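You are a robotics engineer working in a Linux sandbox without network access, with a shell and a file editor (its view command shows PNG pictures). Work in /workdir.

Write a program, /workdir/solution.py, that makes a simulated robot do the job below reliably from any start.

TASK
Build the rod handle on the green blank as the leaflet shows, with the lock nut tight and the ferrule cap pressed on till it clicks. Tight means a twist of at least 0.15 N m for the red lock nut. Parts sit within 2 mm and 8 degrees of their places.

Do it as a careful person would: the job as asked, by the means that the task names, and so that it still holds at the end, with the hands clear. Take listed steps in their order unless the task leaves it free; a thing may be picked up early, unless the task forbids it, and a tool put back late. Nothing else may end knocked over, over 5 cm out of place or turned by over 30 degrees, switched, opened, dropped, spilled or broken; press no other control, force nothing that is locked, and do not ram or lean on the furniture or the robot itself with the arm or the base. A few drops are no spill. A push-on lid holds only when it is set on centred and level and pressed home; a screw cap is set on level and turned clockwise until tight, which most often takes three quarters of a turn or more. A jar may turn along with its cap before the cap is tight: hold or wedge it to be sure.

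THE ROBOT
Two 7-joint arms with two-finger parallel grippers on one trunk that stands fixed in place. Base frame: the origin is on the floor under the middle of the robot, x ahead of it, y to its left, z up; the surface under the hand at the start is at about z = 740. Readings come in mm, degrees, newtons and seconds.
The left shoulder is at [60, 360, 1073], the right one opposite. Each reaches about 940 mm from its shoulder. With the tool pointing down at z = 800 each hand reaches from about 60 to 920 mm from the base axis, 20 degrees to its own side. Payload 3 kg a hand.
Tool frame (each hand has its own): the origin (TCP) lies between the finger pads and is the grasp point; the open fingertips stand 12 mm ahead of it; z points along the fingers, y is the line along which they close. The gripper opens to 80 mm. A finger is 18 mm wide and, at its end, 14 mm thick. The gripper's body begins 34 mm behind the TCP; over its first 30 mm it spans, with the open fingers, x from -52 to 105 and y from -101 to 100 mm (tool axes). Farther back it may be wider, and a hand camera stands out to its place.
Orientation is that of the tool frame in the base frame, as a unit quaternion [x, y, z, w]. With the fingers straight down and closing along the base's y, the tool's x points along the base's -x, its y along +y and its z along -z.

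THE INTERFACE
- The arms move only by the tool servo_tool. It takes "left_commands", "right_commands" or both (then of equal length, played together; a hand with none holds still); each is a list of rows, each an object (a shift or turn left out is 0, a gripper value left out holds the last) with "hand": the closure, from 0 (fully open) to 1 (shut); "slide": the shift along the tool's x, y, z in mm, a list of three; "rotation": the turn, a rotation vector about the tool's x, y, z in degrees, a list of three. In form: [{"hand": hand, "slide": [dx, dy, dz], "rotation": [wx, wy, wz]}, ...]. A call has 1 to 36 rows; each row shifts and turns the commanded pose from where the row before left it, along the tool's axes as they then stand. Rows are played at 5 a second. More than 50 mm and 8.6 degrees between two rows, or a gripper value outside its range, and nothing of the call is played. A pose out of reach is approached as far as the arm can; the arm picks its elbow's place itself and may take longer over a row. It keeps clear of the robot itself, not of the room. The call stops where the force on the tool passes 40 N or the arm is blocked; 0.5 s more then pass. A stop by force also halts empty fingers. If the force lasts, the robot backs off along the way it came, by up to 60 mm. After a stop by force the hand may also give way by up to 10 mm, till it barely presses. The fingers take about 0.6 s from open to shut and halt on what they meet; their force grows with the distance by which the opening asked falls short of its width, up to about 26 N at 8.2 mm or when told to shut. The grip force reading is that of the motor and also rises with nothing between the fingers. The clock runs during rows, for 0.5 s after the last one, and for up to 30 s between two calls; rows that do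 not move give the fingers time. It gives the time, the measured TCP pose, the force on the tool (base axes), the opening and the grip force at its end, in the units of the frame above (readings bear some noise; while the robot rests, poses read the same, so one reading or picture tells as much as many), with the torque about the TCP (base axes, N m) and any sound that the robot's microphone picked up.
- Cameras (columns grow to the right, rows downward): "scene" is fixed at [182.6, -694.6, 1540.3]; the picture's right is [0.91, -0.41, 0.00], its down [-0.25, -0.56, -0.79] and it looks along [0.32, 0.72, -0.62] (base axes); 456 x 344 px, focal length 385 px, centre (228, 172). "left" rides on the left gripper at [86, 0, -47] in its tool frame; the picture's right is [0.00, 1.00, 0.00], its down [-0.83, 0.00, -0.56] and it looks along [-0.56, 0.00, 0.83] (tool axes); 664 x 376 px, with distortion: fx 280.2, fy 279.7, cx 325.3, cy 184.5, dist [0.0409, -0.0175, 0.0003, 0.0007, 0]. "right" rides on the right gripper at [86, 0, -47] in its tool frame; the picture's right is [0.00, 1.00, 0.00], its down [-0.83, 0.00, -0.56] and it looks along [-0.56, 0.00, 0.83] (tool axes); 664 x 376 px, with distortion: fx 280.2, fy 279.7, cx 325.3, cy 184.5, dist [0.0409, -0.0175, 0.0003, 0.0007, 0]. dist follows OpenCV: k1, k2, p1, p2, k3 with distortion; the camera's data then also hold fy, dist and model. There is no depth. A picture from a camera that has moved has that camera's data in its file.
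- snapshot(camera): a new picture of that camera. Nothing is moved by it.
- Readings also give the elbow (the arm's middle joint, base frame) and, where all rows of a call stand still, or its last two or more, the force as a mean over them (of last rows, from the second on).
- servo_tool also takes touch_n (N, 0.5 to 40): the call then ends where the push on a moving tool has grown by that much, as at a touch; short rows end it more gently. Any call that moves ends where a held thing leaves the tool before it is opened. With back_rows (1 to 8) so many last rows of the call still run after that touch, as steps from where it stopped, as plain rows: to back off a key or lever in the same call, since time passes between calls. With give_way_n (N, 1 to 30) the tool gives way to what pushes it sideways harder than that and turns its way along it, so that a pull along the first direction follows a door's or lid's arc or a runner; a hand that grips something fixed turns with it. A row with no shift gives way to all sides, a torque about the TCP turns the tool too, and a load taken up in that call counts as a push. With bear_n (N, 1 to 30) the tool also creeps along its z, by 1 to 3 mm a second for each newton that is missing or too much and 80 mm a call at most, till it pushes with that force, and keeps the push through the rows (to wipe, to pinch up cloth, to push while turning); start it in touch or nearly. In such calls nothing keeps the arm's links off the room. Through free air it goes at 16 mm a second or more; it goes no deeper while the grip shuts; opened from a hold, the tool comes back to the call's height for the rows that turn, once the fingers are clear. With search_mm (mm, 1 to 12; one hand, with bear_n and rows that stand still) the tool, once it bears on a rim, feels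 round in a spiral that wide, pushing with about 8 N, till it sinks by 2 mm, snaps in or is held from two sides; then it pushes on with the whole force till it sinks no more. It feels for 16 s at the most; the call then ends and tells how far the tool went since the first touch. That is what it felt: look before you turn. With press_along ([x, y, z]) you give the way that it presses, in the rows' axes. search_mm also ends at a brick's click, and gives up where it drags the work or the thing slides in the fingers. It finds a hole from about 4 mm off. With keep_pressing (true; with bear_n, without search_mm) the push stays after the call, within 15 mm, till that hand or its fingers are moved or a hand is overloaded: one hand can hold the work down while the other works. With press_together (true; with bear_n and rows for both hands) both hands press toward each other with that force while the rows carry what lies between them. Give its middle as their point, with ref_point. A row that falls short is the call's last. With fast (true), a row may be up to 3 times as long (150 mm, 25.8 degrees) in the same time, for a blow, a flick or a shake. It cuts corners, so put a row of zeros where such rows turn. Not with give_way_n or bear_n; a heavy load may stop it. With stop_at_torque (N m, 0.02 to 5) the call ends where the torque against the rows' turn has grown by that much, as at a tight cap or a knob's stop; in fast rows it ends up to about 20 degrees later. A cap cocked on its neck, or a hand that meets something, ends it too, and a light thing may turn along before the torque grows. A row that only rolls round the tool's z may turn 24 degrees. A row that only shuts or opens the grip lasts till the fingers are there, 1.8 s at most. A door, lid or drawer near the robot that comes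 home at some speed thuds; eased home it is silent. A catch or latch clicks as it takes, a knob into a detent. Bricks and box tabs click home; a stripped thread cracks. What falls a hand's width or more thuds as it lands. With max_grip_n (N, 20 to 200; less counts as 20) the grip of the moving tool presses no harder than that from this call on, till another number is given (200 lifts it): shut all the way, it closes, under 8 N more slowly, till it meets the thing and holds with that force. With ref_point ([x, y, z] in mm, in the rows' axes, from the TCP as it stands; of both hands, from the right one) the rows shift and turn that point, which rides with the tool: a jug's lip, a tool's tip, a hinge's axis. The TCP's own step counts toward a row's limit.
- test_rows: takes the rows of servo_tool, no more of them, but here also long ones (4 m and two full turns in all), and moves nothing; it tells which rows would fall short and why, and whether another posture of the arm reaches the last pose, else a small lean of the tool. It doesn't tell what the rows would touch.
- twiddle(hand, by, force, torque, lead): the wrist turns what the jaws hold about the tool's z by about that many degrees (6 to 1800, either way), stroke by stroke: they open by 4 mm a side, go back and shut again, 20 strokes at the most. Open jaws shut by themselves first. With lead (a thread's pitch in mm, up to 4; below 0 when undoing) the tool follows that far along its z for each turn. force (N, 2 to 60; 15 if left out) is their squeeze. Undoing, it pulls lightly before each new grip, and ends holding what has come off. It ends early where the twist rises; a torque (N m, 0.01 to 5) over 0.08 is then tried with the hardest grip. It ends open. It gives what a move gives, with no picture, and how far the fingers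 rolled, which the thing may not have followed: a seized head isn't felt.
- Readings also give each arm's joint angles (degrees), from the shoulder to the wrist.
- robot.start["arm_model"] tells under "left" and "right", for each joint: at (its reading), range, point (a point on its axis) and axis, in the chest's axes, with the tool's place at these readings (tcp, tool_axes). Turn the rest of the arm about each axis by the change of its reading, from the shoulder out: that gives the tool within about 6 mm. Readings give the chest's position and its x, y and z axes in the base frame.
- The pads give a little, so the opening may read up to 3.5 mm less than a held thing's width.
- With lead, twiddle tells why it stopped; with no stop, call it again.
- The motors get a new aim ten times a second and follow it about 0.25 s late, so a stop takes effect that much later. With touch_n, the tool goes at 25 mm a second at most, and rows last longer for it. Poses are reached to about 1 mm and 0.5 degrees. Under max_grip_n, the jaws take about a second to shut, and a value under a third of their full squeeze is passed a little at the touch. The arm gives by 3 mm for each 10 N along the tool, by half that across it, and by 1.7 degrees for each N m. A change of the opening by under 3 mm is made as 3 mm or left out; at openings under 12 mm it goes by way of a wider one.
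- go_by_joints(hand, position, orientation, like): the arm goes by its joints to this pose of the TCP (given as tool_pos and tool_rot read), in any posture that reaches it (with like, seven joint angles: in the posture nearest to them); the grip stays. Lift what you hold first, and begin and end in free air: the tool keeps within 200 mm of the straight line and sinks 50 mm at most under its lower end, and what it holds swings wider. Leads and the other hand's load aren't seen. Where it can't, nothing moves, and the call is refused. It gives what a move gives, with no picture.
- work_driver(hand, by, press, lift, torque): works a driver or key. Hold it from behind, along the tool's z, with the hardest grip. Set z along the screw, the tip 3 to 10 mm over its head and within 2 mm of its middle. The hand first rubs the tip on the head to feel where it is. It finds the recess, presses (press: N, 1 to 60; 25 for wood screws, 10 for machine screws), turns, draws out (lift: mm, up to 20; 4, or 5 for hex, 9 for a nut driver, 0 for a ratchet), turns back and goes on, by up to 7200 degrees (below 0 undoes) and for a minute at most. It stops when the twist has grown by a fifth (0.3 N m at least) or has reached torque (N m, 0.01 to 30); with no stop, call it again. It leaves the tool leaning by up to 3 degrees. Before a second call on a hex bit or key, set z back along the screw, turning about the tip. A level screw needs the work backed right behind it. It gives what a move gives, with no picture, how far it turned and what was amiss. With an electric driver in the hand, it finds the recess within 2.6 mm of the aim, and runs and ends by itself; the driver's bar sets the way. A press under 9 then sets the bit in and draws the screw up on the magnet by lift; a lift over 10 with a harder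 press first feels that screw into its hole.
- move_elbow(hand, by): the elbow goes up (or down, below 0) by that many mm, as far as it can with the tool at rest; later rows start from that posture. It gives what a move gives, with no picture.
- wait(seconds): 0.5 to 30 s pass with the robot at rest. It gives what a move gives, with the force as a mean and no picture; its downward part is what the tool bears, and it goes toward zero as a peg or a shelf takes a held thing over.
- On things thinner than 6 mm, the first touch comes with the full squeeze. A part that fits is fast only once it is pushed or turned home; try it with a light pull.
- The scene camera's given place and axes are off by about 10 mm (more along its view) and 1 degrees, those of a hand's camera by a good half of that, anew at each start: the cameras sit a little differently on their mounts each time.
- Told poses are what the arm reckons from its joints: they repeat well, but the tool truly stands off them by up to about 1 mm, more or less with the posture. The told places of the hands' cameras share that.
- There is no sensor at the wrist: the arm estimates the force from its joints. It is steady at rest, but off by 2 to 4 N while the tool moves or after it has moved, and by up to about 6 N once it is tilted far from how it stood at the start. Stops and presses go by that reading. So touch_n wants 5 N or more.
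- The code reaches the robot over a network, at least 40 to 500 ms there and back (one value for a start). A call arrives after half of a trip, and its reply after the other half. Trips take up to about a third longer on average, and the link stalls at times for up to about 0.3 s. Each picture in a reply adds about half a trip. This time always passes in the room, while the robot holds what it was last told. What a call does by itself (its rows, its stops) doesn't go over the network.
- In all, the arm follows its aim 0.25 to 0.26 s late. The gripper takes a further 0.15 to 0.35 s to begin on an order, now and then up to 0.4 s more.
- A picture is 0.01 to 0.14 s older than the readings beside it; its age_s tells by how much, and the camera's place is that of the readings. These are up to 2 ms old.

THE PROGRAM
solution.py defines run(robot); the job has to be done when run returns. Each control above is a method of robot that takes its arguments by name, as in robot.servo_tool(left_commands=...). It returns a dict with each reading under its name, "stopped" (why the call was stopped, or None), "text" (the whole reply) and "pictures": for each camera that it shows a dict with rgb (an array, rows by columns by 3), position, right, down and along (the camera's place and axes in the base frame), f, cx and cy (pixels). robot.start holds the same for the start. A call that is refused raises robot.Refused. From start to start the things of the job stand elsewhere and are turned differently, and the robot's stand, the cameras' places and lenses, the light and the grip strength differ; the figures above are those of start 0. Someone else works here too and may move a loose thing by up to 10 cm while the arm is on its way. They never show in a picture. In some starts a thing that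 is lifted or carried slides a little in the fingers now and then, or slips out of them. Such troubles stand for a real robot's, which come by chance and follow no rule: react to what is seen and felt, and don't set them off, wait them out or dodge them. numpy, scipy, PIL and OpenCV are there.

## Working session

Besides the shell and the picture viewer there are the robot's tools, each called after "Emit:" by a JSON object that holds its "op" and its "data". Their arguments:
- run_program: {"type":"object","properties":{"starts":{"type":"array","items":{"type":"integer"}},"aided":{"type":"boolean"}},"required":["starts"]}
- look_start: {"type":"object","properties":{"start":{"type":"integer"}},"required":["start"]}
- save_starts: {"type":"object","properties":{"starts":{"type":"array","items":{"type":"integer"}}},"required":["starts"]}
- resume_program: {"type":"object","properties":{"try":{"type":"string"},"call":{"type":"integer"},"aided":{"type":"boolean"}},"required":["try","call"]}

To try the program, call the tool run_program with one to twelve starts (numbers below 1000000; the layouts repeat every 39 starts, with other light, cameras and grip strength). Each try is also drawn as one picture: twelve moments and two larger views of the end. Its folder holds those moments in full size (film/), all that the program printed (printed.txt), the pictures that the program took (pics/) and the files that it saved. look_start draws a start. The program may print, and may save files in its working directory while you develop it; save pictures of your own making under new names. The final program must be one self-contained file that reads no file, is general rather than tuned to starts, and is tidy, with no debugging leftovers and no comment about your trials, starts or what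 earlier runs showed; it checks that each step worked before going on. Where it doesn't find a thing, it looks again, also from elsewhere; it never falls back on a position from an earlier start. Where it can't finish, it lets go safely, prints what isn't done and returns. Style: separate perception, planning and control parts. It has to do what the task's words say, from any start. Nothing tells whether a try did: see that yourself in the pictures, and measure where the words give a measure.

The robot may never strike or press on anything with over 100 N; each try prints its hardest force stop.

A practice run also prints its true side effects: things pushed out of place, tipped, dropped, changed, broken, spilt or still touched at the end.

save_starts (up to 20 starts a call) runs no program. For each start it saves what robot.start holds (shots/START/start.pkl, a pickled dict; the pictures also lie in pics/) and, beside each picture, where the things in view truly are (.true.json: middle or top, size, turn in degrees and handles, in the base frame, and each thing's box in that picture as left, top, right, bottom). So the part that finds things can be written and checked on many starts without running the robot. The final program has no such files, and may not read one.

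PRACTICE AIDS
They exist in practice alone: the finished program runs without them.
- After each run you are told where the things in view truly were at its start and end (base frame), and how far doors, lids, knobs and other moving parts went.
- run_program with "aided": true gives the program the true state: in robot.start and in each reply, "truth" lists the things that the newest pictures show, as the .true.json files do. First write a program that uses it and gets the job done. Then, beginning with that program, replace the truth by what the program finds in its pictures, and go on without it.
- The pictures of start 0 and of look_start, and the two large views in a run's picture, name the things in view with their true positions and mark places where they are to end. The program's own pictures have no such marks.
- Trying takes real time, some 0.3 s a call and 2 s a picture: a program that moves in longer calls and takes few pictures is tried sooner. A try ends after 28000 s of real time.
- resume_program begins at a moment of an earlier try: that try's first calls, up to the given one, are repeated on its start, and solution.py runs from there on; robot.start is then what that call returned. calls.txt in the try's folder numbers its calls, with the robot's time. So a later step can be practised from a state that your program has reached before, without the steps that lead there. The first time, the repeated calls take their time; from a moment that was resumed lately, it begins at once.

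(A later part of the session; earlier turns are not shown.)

```bash
cd /workdir; cat src/a_head.py src/b_shapes.py src/c_view.py
```

```text
"""Builds the rod handle of the leaflet on the green blank.

Lengths are in mm and angles in degrees; places are in the robot's base frame unless noted.
"""
from collections import Counter, namedtuple
from contextlib import suppress
from copy import copy
from dataclasses import dataclass, replace
from functools import cached_property, partial

import cv2
import numpy as np
from scipy.optimize import least_squares
from scipy.spatial.distance import cdist
from scipy.spatial.transform import Rotation

# ======================================================================================
# Geometry
# ======================================================================================

UP = np.array([0.0, 0.0, 1.0])
FINGERS_DOWN = np.diag([-1.0, 1.0, -1.0])
TABLE_Z = 740.0


def unit(v):
    v = np.asarray(v, float)
    return v / np.maximum(np.linalg.norm(v, axis=-1, keepdims=True), 1e-9)


def turn(vector):
    """The rotation matrix of a rotation vector in degrees."""
    return cv2.Rodrigues(np.radians(np.asarray(vector, float)))[0]


def turn_vector(matrix):
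    return np.degrees(Rotation.from_matrix(matrix).as_rotvec())


def tool_axes(yaw, tilt=0.0):
    """Fingers down, then tilted about the closing line (below 0: camera low), then yawed."""
    return turn([0, 0, yaw]) @ turn([0, tilt, 0]) @ FINGERS_DOWN


def axes_along(axis):
    """A rotation that takes z to the given direction by the shortest way."""
    cross = np.cross(UP, axis)
    angle = np.degrees(np.arctan2(np.linalg.norm(cross), axis[2]))
    return turn(angle * (unit(cross) if np.linalg.norm(cross) > 1e-6 else np.array([1.0, 0, 0])))


class Pose(namedtuple("Pose", "p R")):
    """A place and an orientation."""

    def apply(self, points):
        return np.asarray(points, float) @ self.R.T + self.p

    def local(self, points):
        return (np.asarray(points, float) - self.p) @ self.R

    def times(self, other):
        return Pose(self.apply(other.p), self.R @ other.R)

    def inverse(self):
        return Pose(-self.p @ self.R, self.R.T)

    def shifted(self, shift):
        return Pose(self.p + shift, self.R)

    def toward(self, other, share):
        return Pose(self.p + share * (other.p - self.p), self.R @ turn(share * turn_vector(self.R.T @ other.R)))

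    def distance(self, other):
        """How far the other pose is shifted and turned."""
        return np.linalg.norm(other.p - self.p), np.linalg.norm(turn_vector(self.R.T @ other.R))


def circle(radius, z, count=24):
    angle = np.linspace(0, 2 * np.pi, count, endpoint=False)
    return np.c_[radius * np.cos(angle), radius * np.sin(angle), np.full(count, z)]


def standing(x, y, z, yaw=0.0):
    return Pose(np.array([x, y, z], float), turn([0, 0, yaw]))
# ======================================================================================
# The things of the job
# ======================================================================================

OUTLINE_SPACING = 1.6


@dataclass(frozen=True)
class Turned:
    """A turned shape: (height, radius) from its foot up, and the radius of its bore."""
    profile: tuple
    bore: float = 0.0
    blind: bool = False

    @property
    def height(self):
        return self.profile[-1][0]

    @property
    def radius(self):
        return max(r for _, r in self.profile)

    def radius_at(self, z):
        return np.interp(z, *zip(*self.profile))

    @cached_property
    def hull(self):
        """Points on the circles where the profile bends."""
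        return np.vstack([circle(radius, z, 16) for z, radius in self.profile])

    @cached_property
    def reversible(self):
        """Whether it is the same either way up."""
        return not self.blind and all(abs(self.radius_at(self.height - z) - r) < 0.1 for z, r in self.profile)

    @cached_property
    def lying_pitch(self):
        """The angle between its axis and the vertical when it lies on its side."""
        centred = self.hull - self.height / 2 * UP
        return max(np.arange(85, 100, 0.1), key=lambda pitch: (centred @ turn([0, pitch, 0])[2]).min())

    def hides(self, points, eye):
        """Which points the shape hides from the eye (all in the shape's own frame)."""
        steps = np.geomspace(0.8, 1.3 * max(self.height, 2 * self.radius), 24)
        path = points[:, None] + steps[:, None] * unit(eye - points)[:, None]
        r, z = np.hypot(path[..., 0], path[..., 1]), path[..., 2]
        hollow = 0.0 if self.blind else self.bore + 0.1
        return ((z > 0.05) & (z < self.height - 0.05) & (r >= hollow) & (r < self.radius_at(z) - 0.1)).any(axis=1)

    @cached_property
    def rims(self):
        """The points and directions of the circles where two faces meet, those faces' normals, and if it shows."""
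        corners = np.array([(0.0, self.bore), *self.profile, (self.height, 0.0 if self.blind else self.bore)])
        after = unit(np.roll(corners, -1, axis=0) - corners)
        rims = []
        for (z, r), first, second in zip(corners, np.roll(after, 1, axis=0), after):
            angle = np.linspace(0, 2 * np.pi, int(2 * np.pi * r / OUTLINE_SPACING), endpoint=False)[:, None]
            out = np.cos(angle) * [1, 0, 0] + np.sin(angle) * [0, 1, 0]
            beside_wider = ((np.linalg.norm(corners - (z, r), axis=1) < 1.7) & (corners[:, 1] > r)).any()
            shows = first @ second < 0.78 and not beside_wider
            rims.append((r * out + z * UP, np.cross(UP, out), first[0] * out - first[1] * UP,
                         second[0] * out - second[1] * UP, np.full(len(angle), shows)))
        return [np.concatenate(values) for values in zip(*rims)]

    def outline(self, eye):
        """Points and directions of the edges that are seen from the eye."""
        points, directions, first, second, shows = self.rims
        first, second = (((eye - points) * normals).sum(axis=1) > 0 for normals in (first, second))
        edge = (first != second) | (first & shows)
        points, directions = [points[edge]], [directions[edge]]
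        away, bearing = np.hypot(eye[0], eye[1]), np.arctan2(eye[1], eye[0])
        for (z0, r0), (z1, r1) in zip(self.profile, self.profile[1:]):
            if z1 - z0 < 2.5:
                continue
            grazing = (r0 + (r1 - r0) / (z1 - z0) * (eye[2] - z0)) / max(away, 1e-6)
            if abs(grazing) >= 1:
                continue
            seen_length = (z1 - z0) * away / np.hypot(away, eye[2] - z1)
            share = np.linspace(0, 1, int(seen_length / OUTLINE_SPACING) + 2)[1:-1, None]
            for angle in bearing + np.array([1, -1]) * np.arccos(grazing):
                low, high = (np.array([r * np.cos(angle), r * np.sin(angle), z]) for z, r in ((z0, r0), (z1, r1)))
                points.append(low + share * (high - low))
                directions.append(0 * share + unit(high - low))
        points, directions = np.vstack(points), np.vstack(directions)
        seen = ~self.hides(points, eye)
        return points[seen], directions[seen]


class Plate:
    """The square plate that carries the blank."""
    half, height = 54.8, 8.0

    def outline(self, eye, spacing=3.0):
        along = np.arange(5 - self.half, self.half - 4, spacing)[:, None]
        points, directions = [], []
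        for out in np.array([[1.0, 0, 0], [0, 1, 0], [-1, 0, 0], [0, -1, 0]]):
            direction = np.cross(UP, out)
            z = 0.0 if eye @ out > self.half else self.height
            points.append(self.half * out + along * direction + z * UP)
            directions.append(0 * along + direction)
        return np.vstack(points), np.vstack(directions)


@dataclass(frozen=True)
class BareBlank:
    """The blank from some height over the table up to its tip."""
    start: float

    def outline(self, eye):
        length = BLANK_HEIGHT - self.start
        rod = Turned(((0, BLANK_RADIUS), (length - 1.5, BLANK_RADIUS), (length, BLANK_RADIUS - 1.5)))
        points, directions = rod.outline(eye - self.start * UP)
        keep = points[:, 2] > 1
        return points[keep] + self.start * UP, directions[keep]


@dataclass(frozen=True)
class Threaded:
    """A part on the blank, where its bore is filled and some of it is hidden."""
    shape: Turned

    def shows(self, points, eye):
        if self.shape.blind:
            return np.ones(len(points), bool)
        filling = Turned(((0, self.shape.bore), (self.shape.height + 50, self.shape.bore)))
        return (np.hypot(points[:, 0], points[:, 1]) > self.shape.bore + 0.5) & ~filling.hides(points, eye)

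    def outline(self, eye):
        points, directions = self.shape.outline(eye)
        shows = self.shows(points, eye)
        return points[shows], directions[shows]


@dataclass(frozen=True)
class Pads:
    """The dark finger pads' front and back edges on the camera's side, in the tool's frame."""
    opening: float

    def outline(self, eye=None):
        front = np.c_[np.full(14, 8.8), np.linspace(2, 7.5, 14), np.full(14, 9.0)]
        back = np.c_[np.full(18, 8.8), np.full(18, 9.45), np.linspace(-6, 6, 18)]
        points = np.vstack([front, back]) + [0, self.opening / 2, 0]
        directions = np.repeat([[0, 1.0, 0], [0, 0, -1.0]], [14, 18], axis=0)
        return np.vstack([points, points * [1, -1, 1]]), np.vstack([directions, directions * [1, 1, -1]])


PLATE = Plate()
BLANK_HEIGHT, BLANK_RADIUS, CHUCK_HEIGHT = 271.0, 5.85, 26.0


@dataclass(frozen=True)
class Kind:
    """A kind of part.

    tone and leeway: the colour of its top against the table's wood (see tones) and how much that varies;
    hold: the height of the grip over its foot; rise: how much it adds to the handle.
    """
    name: str
    shape: Turned
    tone: tuple
    leeway: tuple
    hold: float
    rise: float
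    shiny: bool = False


def ring(radius, height, bevel, bore=6.3):
    return Turned(((0, radius - bevel), (bevel, radius), (height - bevel, radius), (height, radius - bevel)), bore)


BUTT = Kind("rubber butt ring", Turned(((0, 13.5), (1.5, 15.6), (4.5, 17), (14, 17), (18, 15.7)), 6.3),
            (-0.63, -0.21, -0.32), (0.3, 0.1, 0.13), hold=16, rise=18)
PALE = Kind("pale cork ring", ring(16, 12.7, 0.3), (0.23, -0.03, 0.07), (0.17, 0.07, 0.12), hold=14.5, rise=12.7)
DARK = Kind("dark cork ring", PALE.shape, (-0.63, 0.11, -0.06), (0.3, 0.1, 0.12), hold=14.5, rise=12.7)
TRIM = Kind("gold trim ring", ring(15, 8, 0.8), (0, 0.04, 0.54), (0.45, 0.12, 0.2), hold=14.5, rise=8, shiny=True)
SEAT = Kind("reel seat", Turned(((0, 13), (0.5, 13.5), (14.5, 13.5), (16, 12), (16.01, 10.8), (42, 10.8), (42.01, 9.5),
                                 (73, 9.5), (74, 8.7)), 6.3),
            (-0.5, -0.15, -0.25), (0.45, 0.12, 0.15), hold=60, rise=42, shiny=True)
HOOD = Kind("sliding hood", ring(13.5, 13, 1.0, bore=10.0), (0.3, -0.19, -0.27), (0.45, 0.1, 0.15),
            hold=14.5, rise=13, shiny=True)
NUT = Kind("red lock nut", ring(14, 13, 0.7, bore=10.0), (-0.6, 0.85, -0.05), (0.6, 0.35, 0.22), hold=14.5, rise=19)
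GRIP = Kind("tapered fore grip", Turned(((0, 12.8), (2, 14.5), (32.5, 11), (34, 10)), 6.3),
            (-0.64, -0.17, -0.28), (0.3, 0.11, 0.14), hold=22, rise=34)
CHECK = Kind("winding check", Turned(((0, 10.4), (0.6, 11), (5.5, 11), (9, 7.7)), 6.3),
             (-0.2, 0.07, 0.45), (0.5, 0.13, 0.24), hold=14.5, rise=9)
CAP = Kind("yellow ferrule cap", Turned(((0, 9), (0.5, 9.4), (15, 9.4), (18, 7.5)), 6.1, blind=True),
           (0.08, -0.04, 0.96), (0.35, 0.1, 0.25), hold=17, rise=0)
LEAFLET_ORDER = (BUTT, PALE, DARK, PALE, PALE, DARK, PALE, TRIM, SEAT, HOOD, NUT, GRIP, CHECK, CAP)
KINDS = tuple(dict.fromkeys(LEAFLET_ORDER))
NUT_TRAVEL, CAP_DEPTH = 6.0, 11.0  # how far the loose nut rests over its seat, and how deep the loose cap sits
# ======================================================================================
# Perception: pictures and edges
# ======================================================================================


def tones(rgb):
    """Brightness, red over green and green over blue, as logarithms."""
    r, g, b = np.moveaxis(np.log(np.asarray(rgb, np.float32) + 8), -1, 0)
    return np.stack([(r + g + b) / 3, r - g, g - b], axis=-1)


def paleness(tone):
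    return -(tone[..., 1] + tone[..., 2])


def camera_pose(picture):
    axes = np.array([picture["right"], picture["down"], picture["along"]], float).T
    return Pose(np.array(picture["position"], float), Rotation.from_matrix(axes).as_matrix())


class View:
    """A hand camera's picture with the camera's pose and the fingers that stand in it."""

    def __init__(self, picture, tool, opening, mount):
        self.tool, self.opening = tool, opening
        self.set_mount(mount)
        self.focal = np.array([picture["f"], picture.get("fy", picture["f"])], float)
        self.centre = np.array([picture["cx"], picture["cy"]], float)
        self.dist = np.array(picture.get("dist", np.zeros(5)), float)
        self.image = cv2.GaussianBlur(np.asarray(picture["rgb"], np.float32), (0, 0), 0.6)
        self.size = np.array(self.image.shape[1::-1])
        level = cv2.GaussianBlur(self.image.mean(axis=2), (0, 0), 2.0)[..., None] + 30
        self.slope = [cv2.Sobel(self.image, cv2.CV_32F, *d, scale=1 / 8) / level for d in ((1, 0), (0, 1))]

    def set_mount(self, mount):
        """Takes the camera to sit at this pose in the tool's frame."""
        self.mount, self.pose = mount, self.tool.times(mount)
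        vars(self).pop("uncovered", None)

    @cached_property
    def tones(self):
        """Each pixel's tones less those of the wood around it."""
        found = tones(self.image)
        coarse = cv2.resize(found, None, fx=0.25, fy=0.25, interpolation=cv2.INTER_AREA)
        warm = paleness(coarse) < -0.35
        usual = np.median(coarse[warm] if warm.any() else coarse.reshape(-1, 3), axis=0)
        wood = (np.abs(coarse - usual) < (0.6, 0.1, 0.13)).all(axis=2).astype(np.float32)[..., None]
        total, share = cv2.GaussianBlur(wood * coarse, (0, 0), 8), cv2.GaussianBlur(wood, (0, 0), 8)[..., None]
        return found - cv2.resize((total + 0.02 * usual) / (share + 0.02), tuple(self.size))

    @cached_property
    def uncovered(self):
        """1 at the pixels that lie clear of the fingers, of the picture's rim and of what was covered, else 0."""
        mask = np.pad(np.ones(self.size[::-1] - 4, np.float32), 2)
        for low, high in self.fingers(4.0):
            self.cover(self.tool.apply(np.where(list(np.ndindex(2, 2, 2)), high, low)), mask)
        return mask

    def cover(self, points, mask=None):
        """Marks the pixels as covered that a convex thing with these corners takes up."""
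        points = points[self.pose.local(points)[:, 2] > 15]
        if len(points):
            hull = cv2.convexHull(self.project(points).astype(np.int32))
            cv2.fillConvexPoly(self.uncovered if mask is None else mask, hull, 0)

    def fingers(self, margin):
        """Opposite corners of the boxes that hold the fingers, in the tool's frame."""
        return [np.array([[-9 - margin, side * (self.opening / 2 - margin), -34],
                          [9 + margin, side * (self.opening / 2 + thick + margin), front + margin]])
                for side in (1, -1) for thick, front in ((15.0, 9.0), (28.0, -8.0))]

    def pixels(self, in_camera):
        depth = in_camera[..., 2]
        x, y = (np.clip(in_camera[..., i] / np.maximum(depth, 1e-3), -2, 2) for i in (0, 1))
        k1, k2, p1, p2, k3 = self.dist
        r2 = x * x + y * y
        scale = 1 + np.minimum(r2, 3) * (k1 + np.minimum(r2, 3) * (k2 + np.minimum(r2, 3) * k3))
        bent = np.stack([x * scale + 2 * p1 * x * y + p2 * (r2 + 2 * x * x),
                         y * scale + p1 * (r2 + 2 * y * y) + 2 * p2 * x * y], axis=-1)
        return bent * self.focal + self.centre

    def project(self, points):
        return self.pixels(self.pose.local(points))

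    def sees(self, points, margin=0.3):
        """Which points are in the picture and not behind the fingers, these grown by the margin."""
        uv = self.project(points)
        seen = ((uv > 2) & (uv < self.size - 3)).all(axis=-1)
        if margin is None:
            return seen
        eye, ends = self.tool.local(self.pose.p), self.tool.local(points)
        rays = np.where(np.abs(ends - eye) < 1e-6, 1e-6, ends - eye)
        for corners in self.fingers(margin):
            a, b = (corners[0] - eye) / rays, (corners[1] - eye) / rays
            enter, leave = np.minimum(a, b).max(axis=-1), np.maximum(a, b).min(axis=-1)
            seen &= ~((enter < leave) & (enter < 1))
        return seen

    def sample(self, uv, image=None):
        flat = np.asarray(uv, np.float32).reshape(-1, uv.shape[-2], 2)
        values = cv2.remap(self.image if image is None else image, flat, None, cv2.INTER_LINEAR,
                           borderMode=cv2.BORDER_REPLICATE)
        return values.reshape(uv.shape[:-1] + (-1,))

    def tones_at(self, points):
        return self.sample(self.project(points), self.tones)

    def contrast(self, uv, normals):
        """How steeply the colour changes along the normals, as a share of the brightness."""
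        change = sum(self.sample(uv, slope) * normals[..., i, None] for i, slope in enumerate(self.slope))
        return np.linalg.norm(change, axis=-1)

    def trace(self, in_camera, directions):
        """The pixels of outline points, and the outline's normals there."""
        uv = self.pixels(in_camera)
        along = unit(self.pixels(in_camera + 0.1 * directions) - uv)
        return uv, along[:, ::-1] * [1, -1]

    def nearest_edges(self, uv, normals, reach):
        """How far along each normal the likeliest edge lies, and its contrast."""
        offsets = np.arange(-reach - 2.0, reach + 2.25, 0.5)
        line = uv[:, None] + offsets[:, None] * normals[:, None]
        along = (normals[:, ::-1] * [1, -1])[:, None]
        colour = sum(self.sample(line + s * along) for s in (-1, 0, 1)) / 3
        steep = np.linalg.norm(colour[:, 5:-1] - colour[:, 1:-5], axis=-1) / 2
        before, here, after = steep[:, :-2], steep[:, 1:-1], steep[:, 2:]
        near, far = colour[:, :-8].mean(axis=2), colour[:, 8:].mean(axis=2)
        contrast = np.where((here >= before) & (here > after), here / ((near + far) / 2 + 30), 0)
        offsets = offsets[4:-4]
        best = np.arange(len(uv)), (np.sqrt(contrast) * np.exp(-0.5 * (offsets / (0.7 * reach)) ** 2)).argmax(axis=1)
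        fine = np.clip(0.25 * (before - after) / np.minimum(before + after - 2 * here, -1e-6), -0.25, 0.25)
        glare = 0.5 * (far - near) / (far + near + 1)  # blur makes the brighter side look wider
        return (offsets + fine + glare)[best], contrast[best]


EDGE_CONTRAST = 0.035
Marks = namedtuple("Marks", "index points edges normals weight")


def edge_weight(contrast):
    return contrast ** 2 / (contrast ** 2 + EDGE_CONTRAST ** 2)


def seen_outline(view, shape, pose, margin=0.3):
    """The outline of a shape at a pose, as far as the view shows it."""
    points, directions = shape.outline(pose.local(view.pose.p))
    seen = view.sees(pose.apply(points), None if isinstance(shape, Pads) else margin)
    return points[seen], directions[seen]


def outline_scores(view, shape, pose, shifts):
    """How well the shape's outline lies on edges of the picture, for each shift of the pose."""
    points, directions = seen_outline(view, shape, pose)
    if len(points) < 12:
        return np.zeros(len(shifts))
    some = slice(None, None, 1 + len(points) // 120)
    points, directions = pose.apply(points[some]), directions[some] @ pose.R.T
    _, normals = view.trace(view.pose.local(points), directions @ view.pose.R)
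    uv = view.project(points + shifts[:, None])
    across, along = view.contrast(uv, normals), view.contrast(uv, normals[:, ::-1] * [1, -1])
    return edge_weight(np.maximum(across - along, 0)).mean(axis=1)


def shift_grid(reach, step, first=(1, 0, 0), second=(0, 1, 0)):
    a, b = np.meshgrid(*2 * [np.arange(-reach, reach + step / 2, step)])
    return a.reshape(-1, 1) * first + b.reshape(-1, 1) * second


def fit_outlines(sightings, place, spread, reaches=(3.0, 2.0, 1.5), start=None):
    """Fits numbers so that outlines fall on the edges of pictures.

    sightings: (view, shape) pairs; place(numbers, view, shape) gives the shape's pose in that camera's frame;
    spread: how far each number is expected from zero. Gives the numbers and, for each sighting, the
    share of its outline that lies on edges.
    """
    spread = np.asarray(spread, float)
    numbers = np.zeros(len(spread)) if start is None else np.array(start, float)
    support = np.zeros(len(sightings))
    for reach in reaches:
        marks = []
        for index, (view, shape) in enumerate(sightings):
            pose = place(numbers, view, shape)
            points, directions = seen_outline(view, shape, view.pose.times(pose))
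            if len(points) >= 8:
                uv, normals = view.trace(pose.apply(points), directions @ pose.R.T)
                offsets, contrast = view.nearest_edges(uv, normals, reach)
                marks.append(Marks(index, points, uv + offsets[:, None] * normals, normals, edge_weight(contrast)))
        if not marks:
            break

        def misses(values):
            return [((sightings[m.index][0].pixels(place(values, *sightings[m.index]).apply(m.points)) - m.edges)
                     * m.normals).sum(axis=1) for m in marks]

        miss = np.concatenate(misses(numbers))
        slopes = np.array([(np.concatenate(misses(numbers + step)) - miss) / 0.01
                           for step in 0.01 * np.eye(len(numbers))]).T
        change = np.zeros(len(numbers))
        for tolerance in np.geomspace(reach, max(0.25 * reach, 0.4), 5):
            weight = np.concatenate([m.weight for m in marks]) / (1 + ((miss + slopes @ change) / tolerance) ** 2) ** 2
            normal = slopes.T @ (weight[:, None] * slopes) + np.diag(spread ** -2.0)
            change = -np.linalg.solve(normal, slopes.T @ (weight * miss) + numbers / spread ** 2)
        numbers = numbers + change
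        for m, miss in zip(marks, misses(numbers)):
            support[m.index] = np.mean(m.weight * np.exp(-0.5 * (miss / 0.6) ** 2))
    return numbers, support
```

```bash
cd /workdir; cat src/d_fixture.py src/e_parts.py src/e_rfallen.py src/f_held.py
```

```text
# ======================================================================================
# Perception: the plate, the blank and the cameras' mounts
# ======================================================================================

MAP_STEP = 2.0
MAP_X, MAP_Y = np.arange(220.0, 1000, MAP_STEP), np.arange(-960.0, 900, MAP_STEP)


def map_place(row, column):
    return np.array([MAP_X[0] + row * MAP_STEP, MAP_Y[0] + column * MAP_STEP])


def map_pixels(view, height):
    """The view's pixel for each cell of the map, laid on a level plane at that height over the table."""
    return view.project(np.stack(np.broadcast_arrays(MAP_X[:, None], MAP_Y[None, :], TABLE_Z + height), axis=-1))


def table_map(view, height):
    """The view's tones laid out on a level plane over the table, and where it sees that plane."""
    uv = map_pixels(view, height)
    return view.sample(uv, view.tones), view.sample(uv, view.uncovered)[..., 0] > 0.99


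def ring_mean(values, inner, outer):
    span = np.arange(-int(outer / MAP_STEP), int(outer / MAP_STEP) + 1) * MAP_STEP
    radius = np.hypot(span[:, None], span[None, :])
    ring = ((radius >= inner) & (radius <= outer)).astype(np.float32)
    return cv2.filter2D(values.astype(np.float32), -1, ring / ring.sum(), borderType=cv2.BORDER_CONSTANT)


def find_plate(view):
    """The plate's pose and how sure that is: a grey square with a bright middle and wood all round."""
    tone, seen = table_map(view, PLATE.height)
    grey, wood = seen & (paleness(tone) > 0.36), seen & (np.abs(paleness(tone)) < 0.22)
    score = ring_mean(grey & (tone[..., 0] < 0.35), 30, 52) * ring_mean(wood, 82, 100) * ring_mean(grey, 0, 52)
    x, y = map_place(*np.unravel_index(score.argmax(), score.shape))
    shifts = shift_grid(12, 2.0)
    trials = [(outline_scores(view, PLATE, standing(x, y, TABLE_Z, yaw), shifts), yaw) for yaw in range(-45, 45, 3)]
    scores, yaw = max(trials, key=lambda trial: trial[0].max())
    x, y, _ = shifts[scores.argmax()] + (x, y, 0)

    def place(numbers):
        return standing(x + numbers[0], y + numbers[1], TABLE_Z + numbers[2], yaw + numbers[3])

    numbers, support = fit_outlines([(view, PLATE)], lambda n, v, _: v.pose.inverse().times(place(n)), [3, 3, 6, 3])
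    return place(numbers), min(score.max(), support[0])


def shift_by_pads(views):
    """Roughly how far the camera sits off its told place, from where the dark pads show."""
    shifts = (shift_grid(20, 1.25) + np.arange(-30, 31, 2.5)[:, None, None] * UP).reshape(-1, 3)
    scores = np.zeros(len(shifts))
    for view in views:
        points, directions = (values[::3] for values in Pads(view.opening).outline())
        tool = view.mount.inverse()
        _, outward = view.trace(tool.apply(points), directions @ tool.R.T)
        uv = view.pixels(tool.apply(points) - shifts[:, None])
        outside, inside = (tones(view.sample(uv + step * outward))[..., 0] for step in (2.5, -2.5))
        scores += np.minimum(outside - inside, 0.8).mean(axis=1)
    return shifts[scores.argmax()]


def calibrate(views, plate):
    """The camera's true pose in the tool's frame, the blank's foot, and how well the views agree with both.

    The views show the pads, the plate and the bare blank from several sides.
    """
    told = views[0].mount

    def mount(numbers):
        return told.times(Pose(numbers[:3], turn(numbers[3:6])))

    def foot(numbers):
        return Pose(plate.p * [1, 1, 0] + [numbers[6], numbers[7], TABLE_Z], plate.R @ turn([0, 0, numbers[8]]))

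    def place(numbers, view, shape):
        return view.tool.times(mount(numbers)).inverse().times(view.tool if isinstance(shape, Pads) else foot(numbers))

    def adopt(numbers):
        for view in views:
            view.set_mount(mount(numbers))

    spread = np.array([8, 8, 12, 0.7, 0.7, 0.7, 10, 10, 2.0])
    rough = np.r_[shift_by_pads(views), np.zeros(6)]
    adopt(rough)
    marks = []
    for view in views:
        pads = Pads(view.opening)
        marks += [(view, pads, point, view.project(view.tool.apply(point))) for point in pads.outline()[0][[0, -1]]]
        for shape, point, step in ((PLATE, PLATE.height * UP, 1.0), (BareBlank(150.0), BLANK_HEIGHT * UP, 0.6)):
            if view.sees(foot(rough).apply(point)):
                shifts = shift_grid(20, step)
                shift = shifts[outline_scores(view, shape, foot(rough), shifts).argmax()]
                marks.append((view, shape, point, view.project(foot(rough).apply(point) + shift)))

    def misses(numbers):
        return np.concatenate([view.pixels(place(numbers, view, shape).apply(point)) - uv
                               for view, shape, point, uv in marks] + [numbers / spread])

    numbers = least_squares(misses, rough, loss="soft_l1").x
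    sightings = [(view, shape) for view in views for shape in (Pads(view.opening), PLATE, BareBlank(CHUCK_HEIGHT + 10))]
    for reaches in ((6.0, 4.0, 3.0), (2.0, 1.5)):
        adopt(numbers)
        numbers, support = fit_outlines(sightings, place, spread, reaches, start=numbers)
    adopt(numbers)
    return mount(numbers), foot(numbers), support.reshape(-1, 3)
# ======================================================================================
# Perception: the loose parts
# ======================================================================================

FAINT_SCORE, SURE_SCORE = 0.3, 0.38
UPRIGHT, LYING, UPSIDE_DOWN = 0, 90, 180


@dataclass(eq=False)
class Part:
    """A loose part: the pose of its foot, with z along its axis, and how well the pictures bear it out."""
    kind: Kind
    pose: Pose
    score: float = 0.0

    @property
    def middle(self):
        return self.pose.apply(self.kind.shape.height / 2 * UP)

    @property
    def attitude(self):
        return (UPSIDE_DOWN, LYING, UPRIGHT)[round(1 + self.pose.R[2, 2])]


def likeness(kind, tone):
    """From 0 to 1, how much tones look like the kind's top."""
    match = np.exp(-0.5 * (((tone - np.float32(kind.tone)) / np.float32(kind.leeway)) ** 2).sum(axis=-1))
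    return np.maximum(match, 0.8 * np.clip((tone[..., 0] - 0.35) / 0.15, 0, 1)) if kind.shiny else match


def darkness(tone):
    return np.clip((-tone[..., 0] - 0.2) / 0.7, 0, 1)


def woodness(tone):
    """From 0 to 1, how much tones look like wood, lit or in shade."""
    return np.exp(-0.5 * ((tone[..., 1:] / (0.09, 0.14)) ** 2).sum(axis=-1)) * np.clip((tone[..., 0] + 1.1) / 0.5, 0, 1)


def top_radii(shape):
    """The radii between which a part's top shows its own colour."""
    outer, inner = shape.profile[-1][1], 0.0 if shape.blind else shape.bore
    return inner + 0.3 * (outer - inner), inner + 0.75 * (outer - inner)


def likely_places(view, kinds):
    """Where the view shows a ring of some kind's colour and size, with a dark hole if it has one."""
    maps = {height: table_map(view, height) for height in {round(kind.shape.height) for kind in kinds}}
    for kind in kinds:
        tone, seen = maps[round(kind.shape.height)]
        like, (inner, outer), rim = likeness(kind, tone) * seen, top_radii(kind.shape), kind.shape.radius
        score = ring_mean(like, inner - 0.8, outer + 0.8) * ring_mean(woodness(tone) * seen, rim + 4, rim + 12)
        if not kind.shape.blind:
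            score *= ring_mean(darkness(tone), 0, 3)
        rows, columns = np.nonzero((score == cv2.dilate(score, np.ones((13, 13)))) & (score > 0.04))
        for i in np.argsort(-score[rows, columns])[:LEAFLET_ORDER.count(kind) + 3]:
            yield kind, standing(*map_place(rows[i], columns[i]), TABLE_Z)


def colour_score(view, kind, pose):
    """From 0 to 1, how well the colours at and around a standing part agree with its kind."""
    shape = kind.shape
    top = np.vstack([circle(radius, shape.height) for radius in top_radii(shape)])
    score = np.sqrt(np.mean(likeness(kind, view.tones_at(pose.apply(top)))))
    if not shape.blind:
        score *= 0.2 + 0.8 * np.max(darkness(view.tones_at(pose.apply(circle(0.5 * shape.bore, shape.height, 8)))))
    around = np.vstack([circle(r + 4.5, z) for z, r in (shape.profile[0], shape.profile[-1])])
    eye = pose.local(view.pose.p)
    grown = Turned(tuple((z, r + 3) for z, r in shape.profile))
    around = around[~grown.hides(around, eye) & ~grown.hides(around, 2 * around - eye)]
    return score * (0.3 + 0.7 * np.mean(woodness(view.tones_at(pose.apply(around))))) if len(around) else score


def shows_part(view, kind, pose):
    points = pose.apply(np.vstack([circle(r, z, 8) for z, r in (kind.shape.profile[0], kind.shape.profile[-1])]))
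    return view.sample(view.project(points), view.uncovered).mean() > 0.8


def measure_part(views, kind, pose, reaches=(2.5, 1.5)):
    """A standing part near the pose, fitted to the views that show it, and scored by the best two."""
    views = [view for view in views if shows_part(view, kind, pose)]
    if not views:
        return Part(kind, pose, 0.0)
    shift, support = fit_outlines([(view, kind.shape) for view in views],
                                  lambda n, view, _: view.pose.inverse().times(pose.shifted([n[0], n[1], 0])), [3, 3], reaches)
    pose = pose.shifted([*shift, 0])
    scores = sorted(np.sqrt(share) * colour_score(view, kind, pose) for view, share in zip(views, support))
    return Part(kind, pose, float(np.mean(scores[-2:])))


def find_standing(views, kinds):
    """The standing parts that the views show, likeliest first; of two at one place only the likelier."""
    tried = []
    for view in views:
        for kind, pose in likely_places(view, kinds):
            if not any(part.kind is kind and part.pose.distance(pose)[0] < 4 for part in tried):
                tried.append(measure_part(views, kind, pose))
    parts = []
    for part in sorted(tried, key=lambda part: -part.score):
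        if part.score > FAINT_SCORE and not any(explains(better, part, views) for better in parts):
            parts.append(part)
    return parts


def explains(better, part, views):
    """Whether a part may be no more than another reading of a better one."""
    if np.linalg.norm(part.pose.p - better.pose.p) < part.kind.shape.radius + better.kind.shape.radius - 4:
        return True
    tops = np.array([thing.pose.apply(thing.kind.shape.height * UP) for thing in (better, part)])
    in_line = any(shows_part(view, part.kind, part.pose) and np.linalg.norm(np.subtract(*view.project(tops))) < 7
                  for view in views)
    return in_line and part.score < 0.75 * better.score


def cover_fixture(view, foot, built):
    """Keeps the blank, and what is built on it up to that height, out of the search for parts."""
    for radius, low, high in ((24, 8, CHUCK_HEIGHT), (18, CHUCK_HEIGHT, built), (7.5, built, BLANK_HEIGHT)):
        for z0, z1 in zip(np.linspace(low, high, 5), np.linspace(low, high, 5)[1:]):
            view.cover(foot.apply(np.vstack([circle(radius, z, 12) for z in (z0, z1)])))


def find_backdrop(views, foot):
    """The map's cells at and behind the foot of whatever stands pale and wide at the back: leaflets and the wall."""
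    pale, wood = np.zeros((2, len(MAP_X), len(MAP_Y)), bool)
    for view in views:
        tone, seen = table_map(view, 0.0)
        pale |= seen & (paleness(tone) > 0.3)
        wood |= seen & (woodness(tone) > 0.5)
    standing_there = (pale & ~wood & (MAP_X[:, None] > foot.p[0] + 70)).astype(np.uint8)
    standing_there = cv2.morphologyEx(standing_there, cv2.MORPH_OPEN, np.ones((2, 27), np.uint8))
    return np.maximum.accumulate(cv2.dilate(standing_there, np.ones((3, 5), np.uint8)), axis=0) > 0
# ======================================================================================
# Perception: parts in any attitude
# ======================================================================================

CLOSE_SCORE = 0.25


def ground_at(foot, place):
    """The point of the table or of the plate under a place."""
    on_plate = np.abs(foot.local(place)[:2]).max() < PLATE.half
    return np.array([place[0], place[1], TABLE_Z + on_plate * PLATE.height])


def resting_pose(shape, ground, attitude, heading):
    """The pose of a shape that rests with its middle over a point of the ground."""
    R = turn([0, 0, heading]) @ turn([0, shape.lying_pitch if attitude == LYING else attitude, 0])
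    return Pose(ground - shape.height / 2 * R[:, 2] * [1, 1, 0] - (shape.hull @ R[2]).min() * UP, R)


def upper_likeness(view, part):
    """From 0 to 1, how much the surface of a part that faces up has its kind's colour."""
    kind, shape = part.kind, part.kind.shape
    if part.attitude == LYING:
        heights = np.linspace(max(kind.hold - 14, 0.2 * shape.height), min(kind.hold + 10, 0.8 * shape.height), 5)
        points = part.pose.apply(np.vstack([circle(shape.radius_at(z), z) for z in heights])).reshape(5, -1, 3)
        points = points[:, np.argsort(points[0, :, 2])[-5:]].reshape(-1, 3)
    elif part.attitude == UPRIGHT:
        points = part.pose.apply(np.vstack([circle(radius, shape.height) for radius in top_radii(shape)]))
    else:
        points = part.pose.apply(circle((shape.bore + shape.profile[0][1]) / 2, 0))
    return np.mean(likeness(kind, view.tones_at(points)))


def attitude_trials(views, kind, ground, shifts):
    """For each way that a part can rest near a point of the ground, where it best fits the views' edges; best first."""
    shape, trials = kind.shape, []
    ways = [(UPRIGHT, 0), (UPSIDE_DOWN, 0)] + [(LYING, heading) for heading in range(0, 360, 15)]
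    for attitude, heading in ways:
        if not shape.reversible or (attitude != UPSIDE_DOWN and heading < 180):
            pose = resting_pose(shape, ground, attitude, heading)
            scores = np.mean([outline_scores(view, shape, pose, shifts) for view in views], axis=0)
            trials.append(Part(kind, pose.shifted(shifts[scores.argmax()]), scores.max()))
    return sorted(trials, key=lambda part: -part.score)


def fit_resting(views, part):
    """A resting part fitted to the views, and for each the share of its outline that it bears out."""
    middle, lying = part.middle, part.attitude == LYING

    def place(numbers):
        spin = turn([0, 0, numbers[2] * lying])
        return Pose(middle + [numbers[0], numbers[1], 0] + spin @ (part.pose.p - middle), spin @ part.pose.R)

    numbers, support = fit_outlines([(view, part.kind.shape) for view in views],
                                    lambda n, view, _: view.pose.inverse().times(place(n)), [3, 3, 8])
    return Part(part.kind, place(numbers), float(support.mean())), support


def telling_trials(trials):
    """The best two trials, and the best of each other attitude and of the other way round."""
    chosen = trials[:2]
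    for trial in trials:
        if all(trial.pose.R[:, 2] @ other.pose.R[:, 2] < 0.6 for other in chosen):
            chosen.append(trial)
    return chosen


def merit(view, part):
    """How well a fit explains a close view: by the length of its outline that lies on edges, and by that share."""
    points, directions = seen_outline(view, part.kind.shape, part.pose)
    if len(points) < 12:
        return 0.0
    in_camera = view.pose.inverse().times(part.pose)
    uv, normals = view.trace(in_camera.apply(points), directions @ in_camera.R.T)
    _, apart = np.unique(np.round(uv / 4), axis=0, return_index=True)
    offsets, contrast = view.nearest_edges(uv[apart], normals[apart], 1.5)
    return np.sum(edge_weight(contrast) * np.exp(-0.5 * (offsets / 0.6) ** 2)) / np.sqrt(len(apart))


def measure_closely(view, part, foot, doubt):
    """A part that the view shows from near by, fitted anew; upright unless another attitude fits by that factor better."""
    trials = attitude_trials([view], part.kind, ground_at(foot, part.middle), shift_grid(7, 1.0))
    fits = [fit_resting([view], trial)[0] for trial in telling_trials(trials)]
    return max(fits, key=lambda fit: merit(view, fit) * (doubt if fit.attitude == UPRIGHT else 1.0))


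def odd_places(views, kind, known, backdrop, count=10):
    """Where the views agree on a patch of the kind's colour with edges round it, apart from the known parts."""
    total, seen_by = np.zeros((2, len(MAP_X), len(MAP_Y)), np.float32)
    for view in views:
        uv = map_pixels(view, 1.5 * kind.shape.radius)
        seen = view.sample(uv, view.uncovered)[..., 0] > 0.99
        edges = edge_weight(np.linalg.norm(np.dstack(view.slope), axis=-1) / 1.5)
        colour = ring_mean(likeness(kind, view.sample(uv, view.tones)) * seen, 0, 6)
        total += np.sqrt(np.maximum(colour * ring_mean(view.sample(uv, edges)[..., 0] * seen, 0, 20), 0)) * seen
        seen_by += seen
    score = total / (seen_by + 1) * ~backdrop
    for part in known:
        score[np.hypot(MAP_X[:, None] - part.middle[0], MAP_Y - part.middle[1]) < part.kind.shape.radius + 5] = 0
    rows, columns = np.nonzero((score == cv2.dilate(score, np.ones((15, 15)))) & (score > 0.05))
    return [np.r_[map_place(rows[i], columns[i]), TABLE_Z] for i in np.argsort(-score[rows, columns])[:count]]


def find_fallen(views, kind, known, foot, backdrop):
    """What may be parts of that kind in any attitude, apart from the known parts."""
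    for place in odd_places(views, kind, known, backdrop):
        ground = ground_at(foot, place)
        showing = [view for view in views if shows_part(view, kind, standing(*ground))]
        showing = sorted(showing, key=lambda view: np.linalg.norm(view.pose.p - ground))[:4]
        if len(showing) >= 2:
            shifts = shift_grid(6 + 0.3 * max(kind.shape.height, 20), 2.0)
            for trial in telling_trials(attitude_trials(showing, kind, ground, shifts)):
                part, support = fit_resting(showing, trial)
                scores = [share * upper_likeness(view, part) ** 0.3 for view, share in zip(showing, support)]
                if not any(overlap(part, other) for other in known):
                    yield Part(kind, part.pose, 0.78 * float(np.mean(sorted(scores)[-3:])))


def overlap(part, other):
    return np.linalg.norm((part.middle - other.middle)[:2]) < 0.5 * (part.kind.shape.radius + other.kind.shape.radius)


def lacking(wanted, parts):
    """Those of the wanted kinds for which the parts hold no sure find."""
    return Counter(wanted) - Counter(part.kind for part in parts if part.score > SURE_SCORE)


def likeliest(finds, wanted, absent):
    """The likeliest finds, no more than are wanted; those count less that were not there on a closer look."""
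    finds = [replace(find, score=find.score * 0.7 ** sum(other.kind is find.kind and overlap(find, other) for other in absent))
             for find in finds]
    parts = []
    for find in sorted(finds, key=lambda find: -find.score):
        more_wanted = sum(part.kind is find.kind for part in parts) < wanted.count(find.kind)
        if more_wanted and find.score > FAINT_SCORE and not any(overlap(find, part) for part in parts):
            parts.append(find)
    return parts


def find_parts(views, wanted, foot, backdrop, absent):
    """The loose parts of the wanted kinds; where standing ones are lacking, fallen ones are looked for."""
    finds = find_standing(views, [kind for kind in KINDS if kind in wanted])
    known = [part for part in likeliest(finds, wanted, absent) if part.score > SURE_SCORE]
    for kind in lacking(wanted, known):
        finds += find_fallen(views, kind, known, foot, backdrop)
    return likeliest(finds, wanted, absent)
# ======================================================================================
# Perception: a part in the fingers, and the handle on the blank
# ======================================================================================

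THREADED_SCORE = 0.54


def centred(held, kind):
    """A part's pose in the tool's frame after the flat pads have closed on it and drawn its axis between them."""
    axis = held.R[:, 2]
    middle = held.apply(kind.shape.height / 2 * UP) * [1, 0, 1]
    R = axes_along(unit(axis * [1, 0, 1])) @ axes_along(axis).T @ held.R
    return Pose(middle - kind.shape.height / 2 * R[:, 2], R)


def measure_sag(view, kind, pose):
    """How far a held part hangs below the pose that it should have, or 0 where the picture doesn't tell."""
    sags = np.arange(-2.0, 10.1, 0.5)
    scores = outline_scores(view, kind.shape, pose, -sags[:, None] * UP)
    return sags[scores.argmax()] if scores.max() > max(0.2, 1.2 * scores[sags == 0]) else 0.0


def measure_tip(view, foot, bare_from):
    """The blank's tip as this view places it."""
    def place(numbers):
        return foot.shifted([numbers[0], numbers[1], 0])

    numbers, _ = fit_outlines([(view, BareBlank(bare_from))], lambda n, *_: view.pose.inverse().times(place(n)), [0.7, 0.7])
    return place(numbers).apply(BLANK_HEIGHT * UP)


def threaded_score(view, kind, pose):
    """How well the view bears out a part on the blank at about that pose, by its outline and its colour."""
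    shape = Threaded(kind.shape)
    shift, support = fit_outlines([(view, shape)], lambda n, *_: view.pose.inverse().times(pose.shifted(n)),
                                  [0.5, 0.5, 1.0], (2.5, 1.5))
    top = np.vstack([circle(radius, kind.shape.height) for radius in top_radii(kind.shape)])
    top = top[shape.shows(top, pose.local(view.pose.p))]
    colour = np.mean(likeness(kind, view.tones_at(pose.shifted(shift).apply(top))))
    return max(support[0] + 0.4 * colour, 0.75 * colour)


def nut_is_down(view, place):
    """Whether the lock nut shows at its place rather than where it rests when loose."""
    note("   nut", threaded_score(view, NUT, place), threaded_score(view, NUT, place.shifted(NUT_TRAVEL * UP)))
    return threaded_score(view, NUT, place) > threaded_score(view, NUT, place.shifted(NUT_TRAVEL * UP))


def find_on_blank(view, kind, place):
    """How far over its place on the blank a part sits, level or cocked; None if the view doesn't show it."""
    if threaded_score(view, kind, place) > THREADED_SCORE:
        return 0.0
    middle, trials = kind.shape.height / 2 * UP, []
    lifts = np.arange(5.0, TABLE_Z + BLANK_HEIGHT - place.p[2])
    for lean in (np.zeros(3), *circle(15, 0, 6)):
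        pose = place.times(Pose(middle - turn(lean) @ middle, turn(lean)))
        lift = lifts[outline_scores(view, Threaded(kind.shape), pose, lifts[:, None] * UP).argmax()]
        trials.append((threaded_score(view, kind, pose.shifted(lift * UP)), lift))
    score, lift = max(trials)
    return lift if score > THREADED_SCORE + 0.1 else None
```

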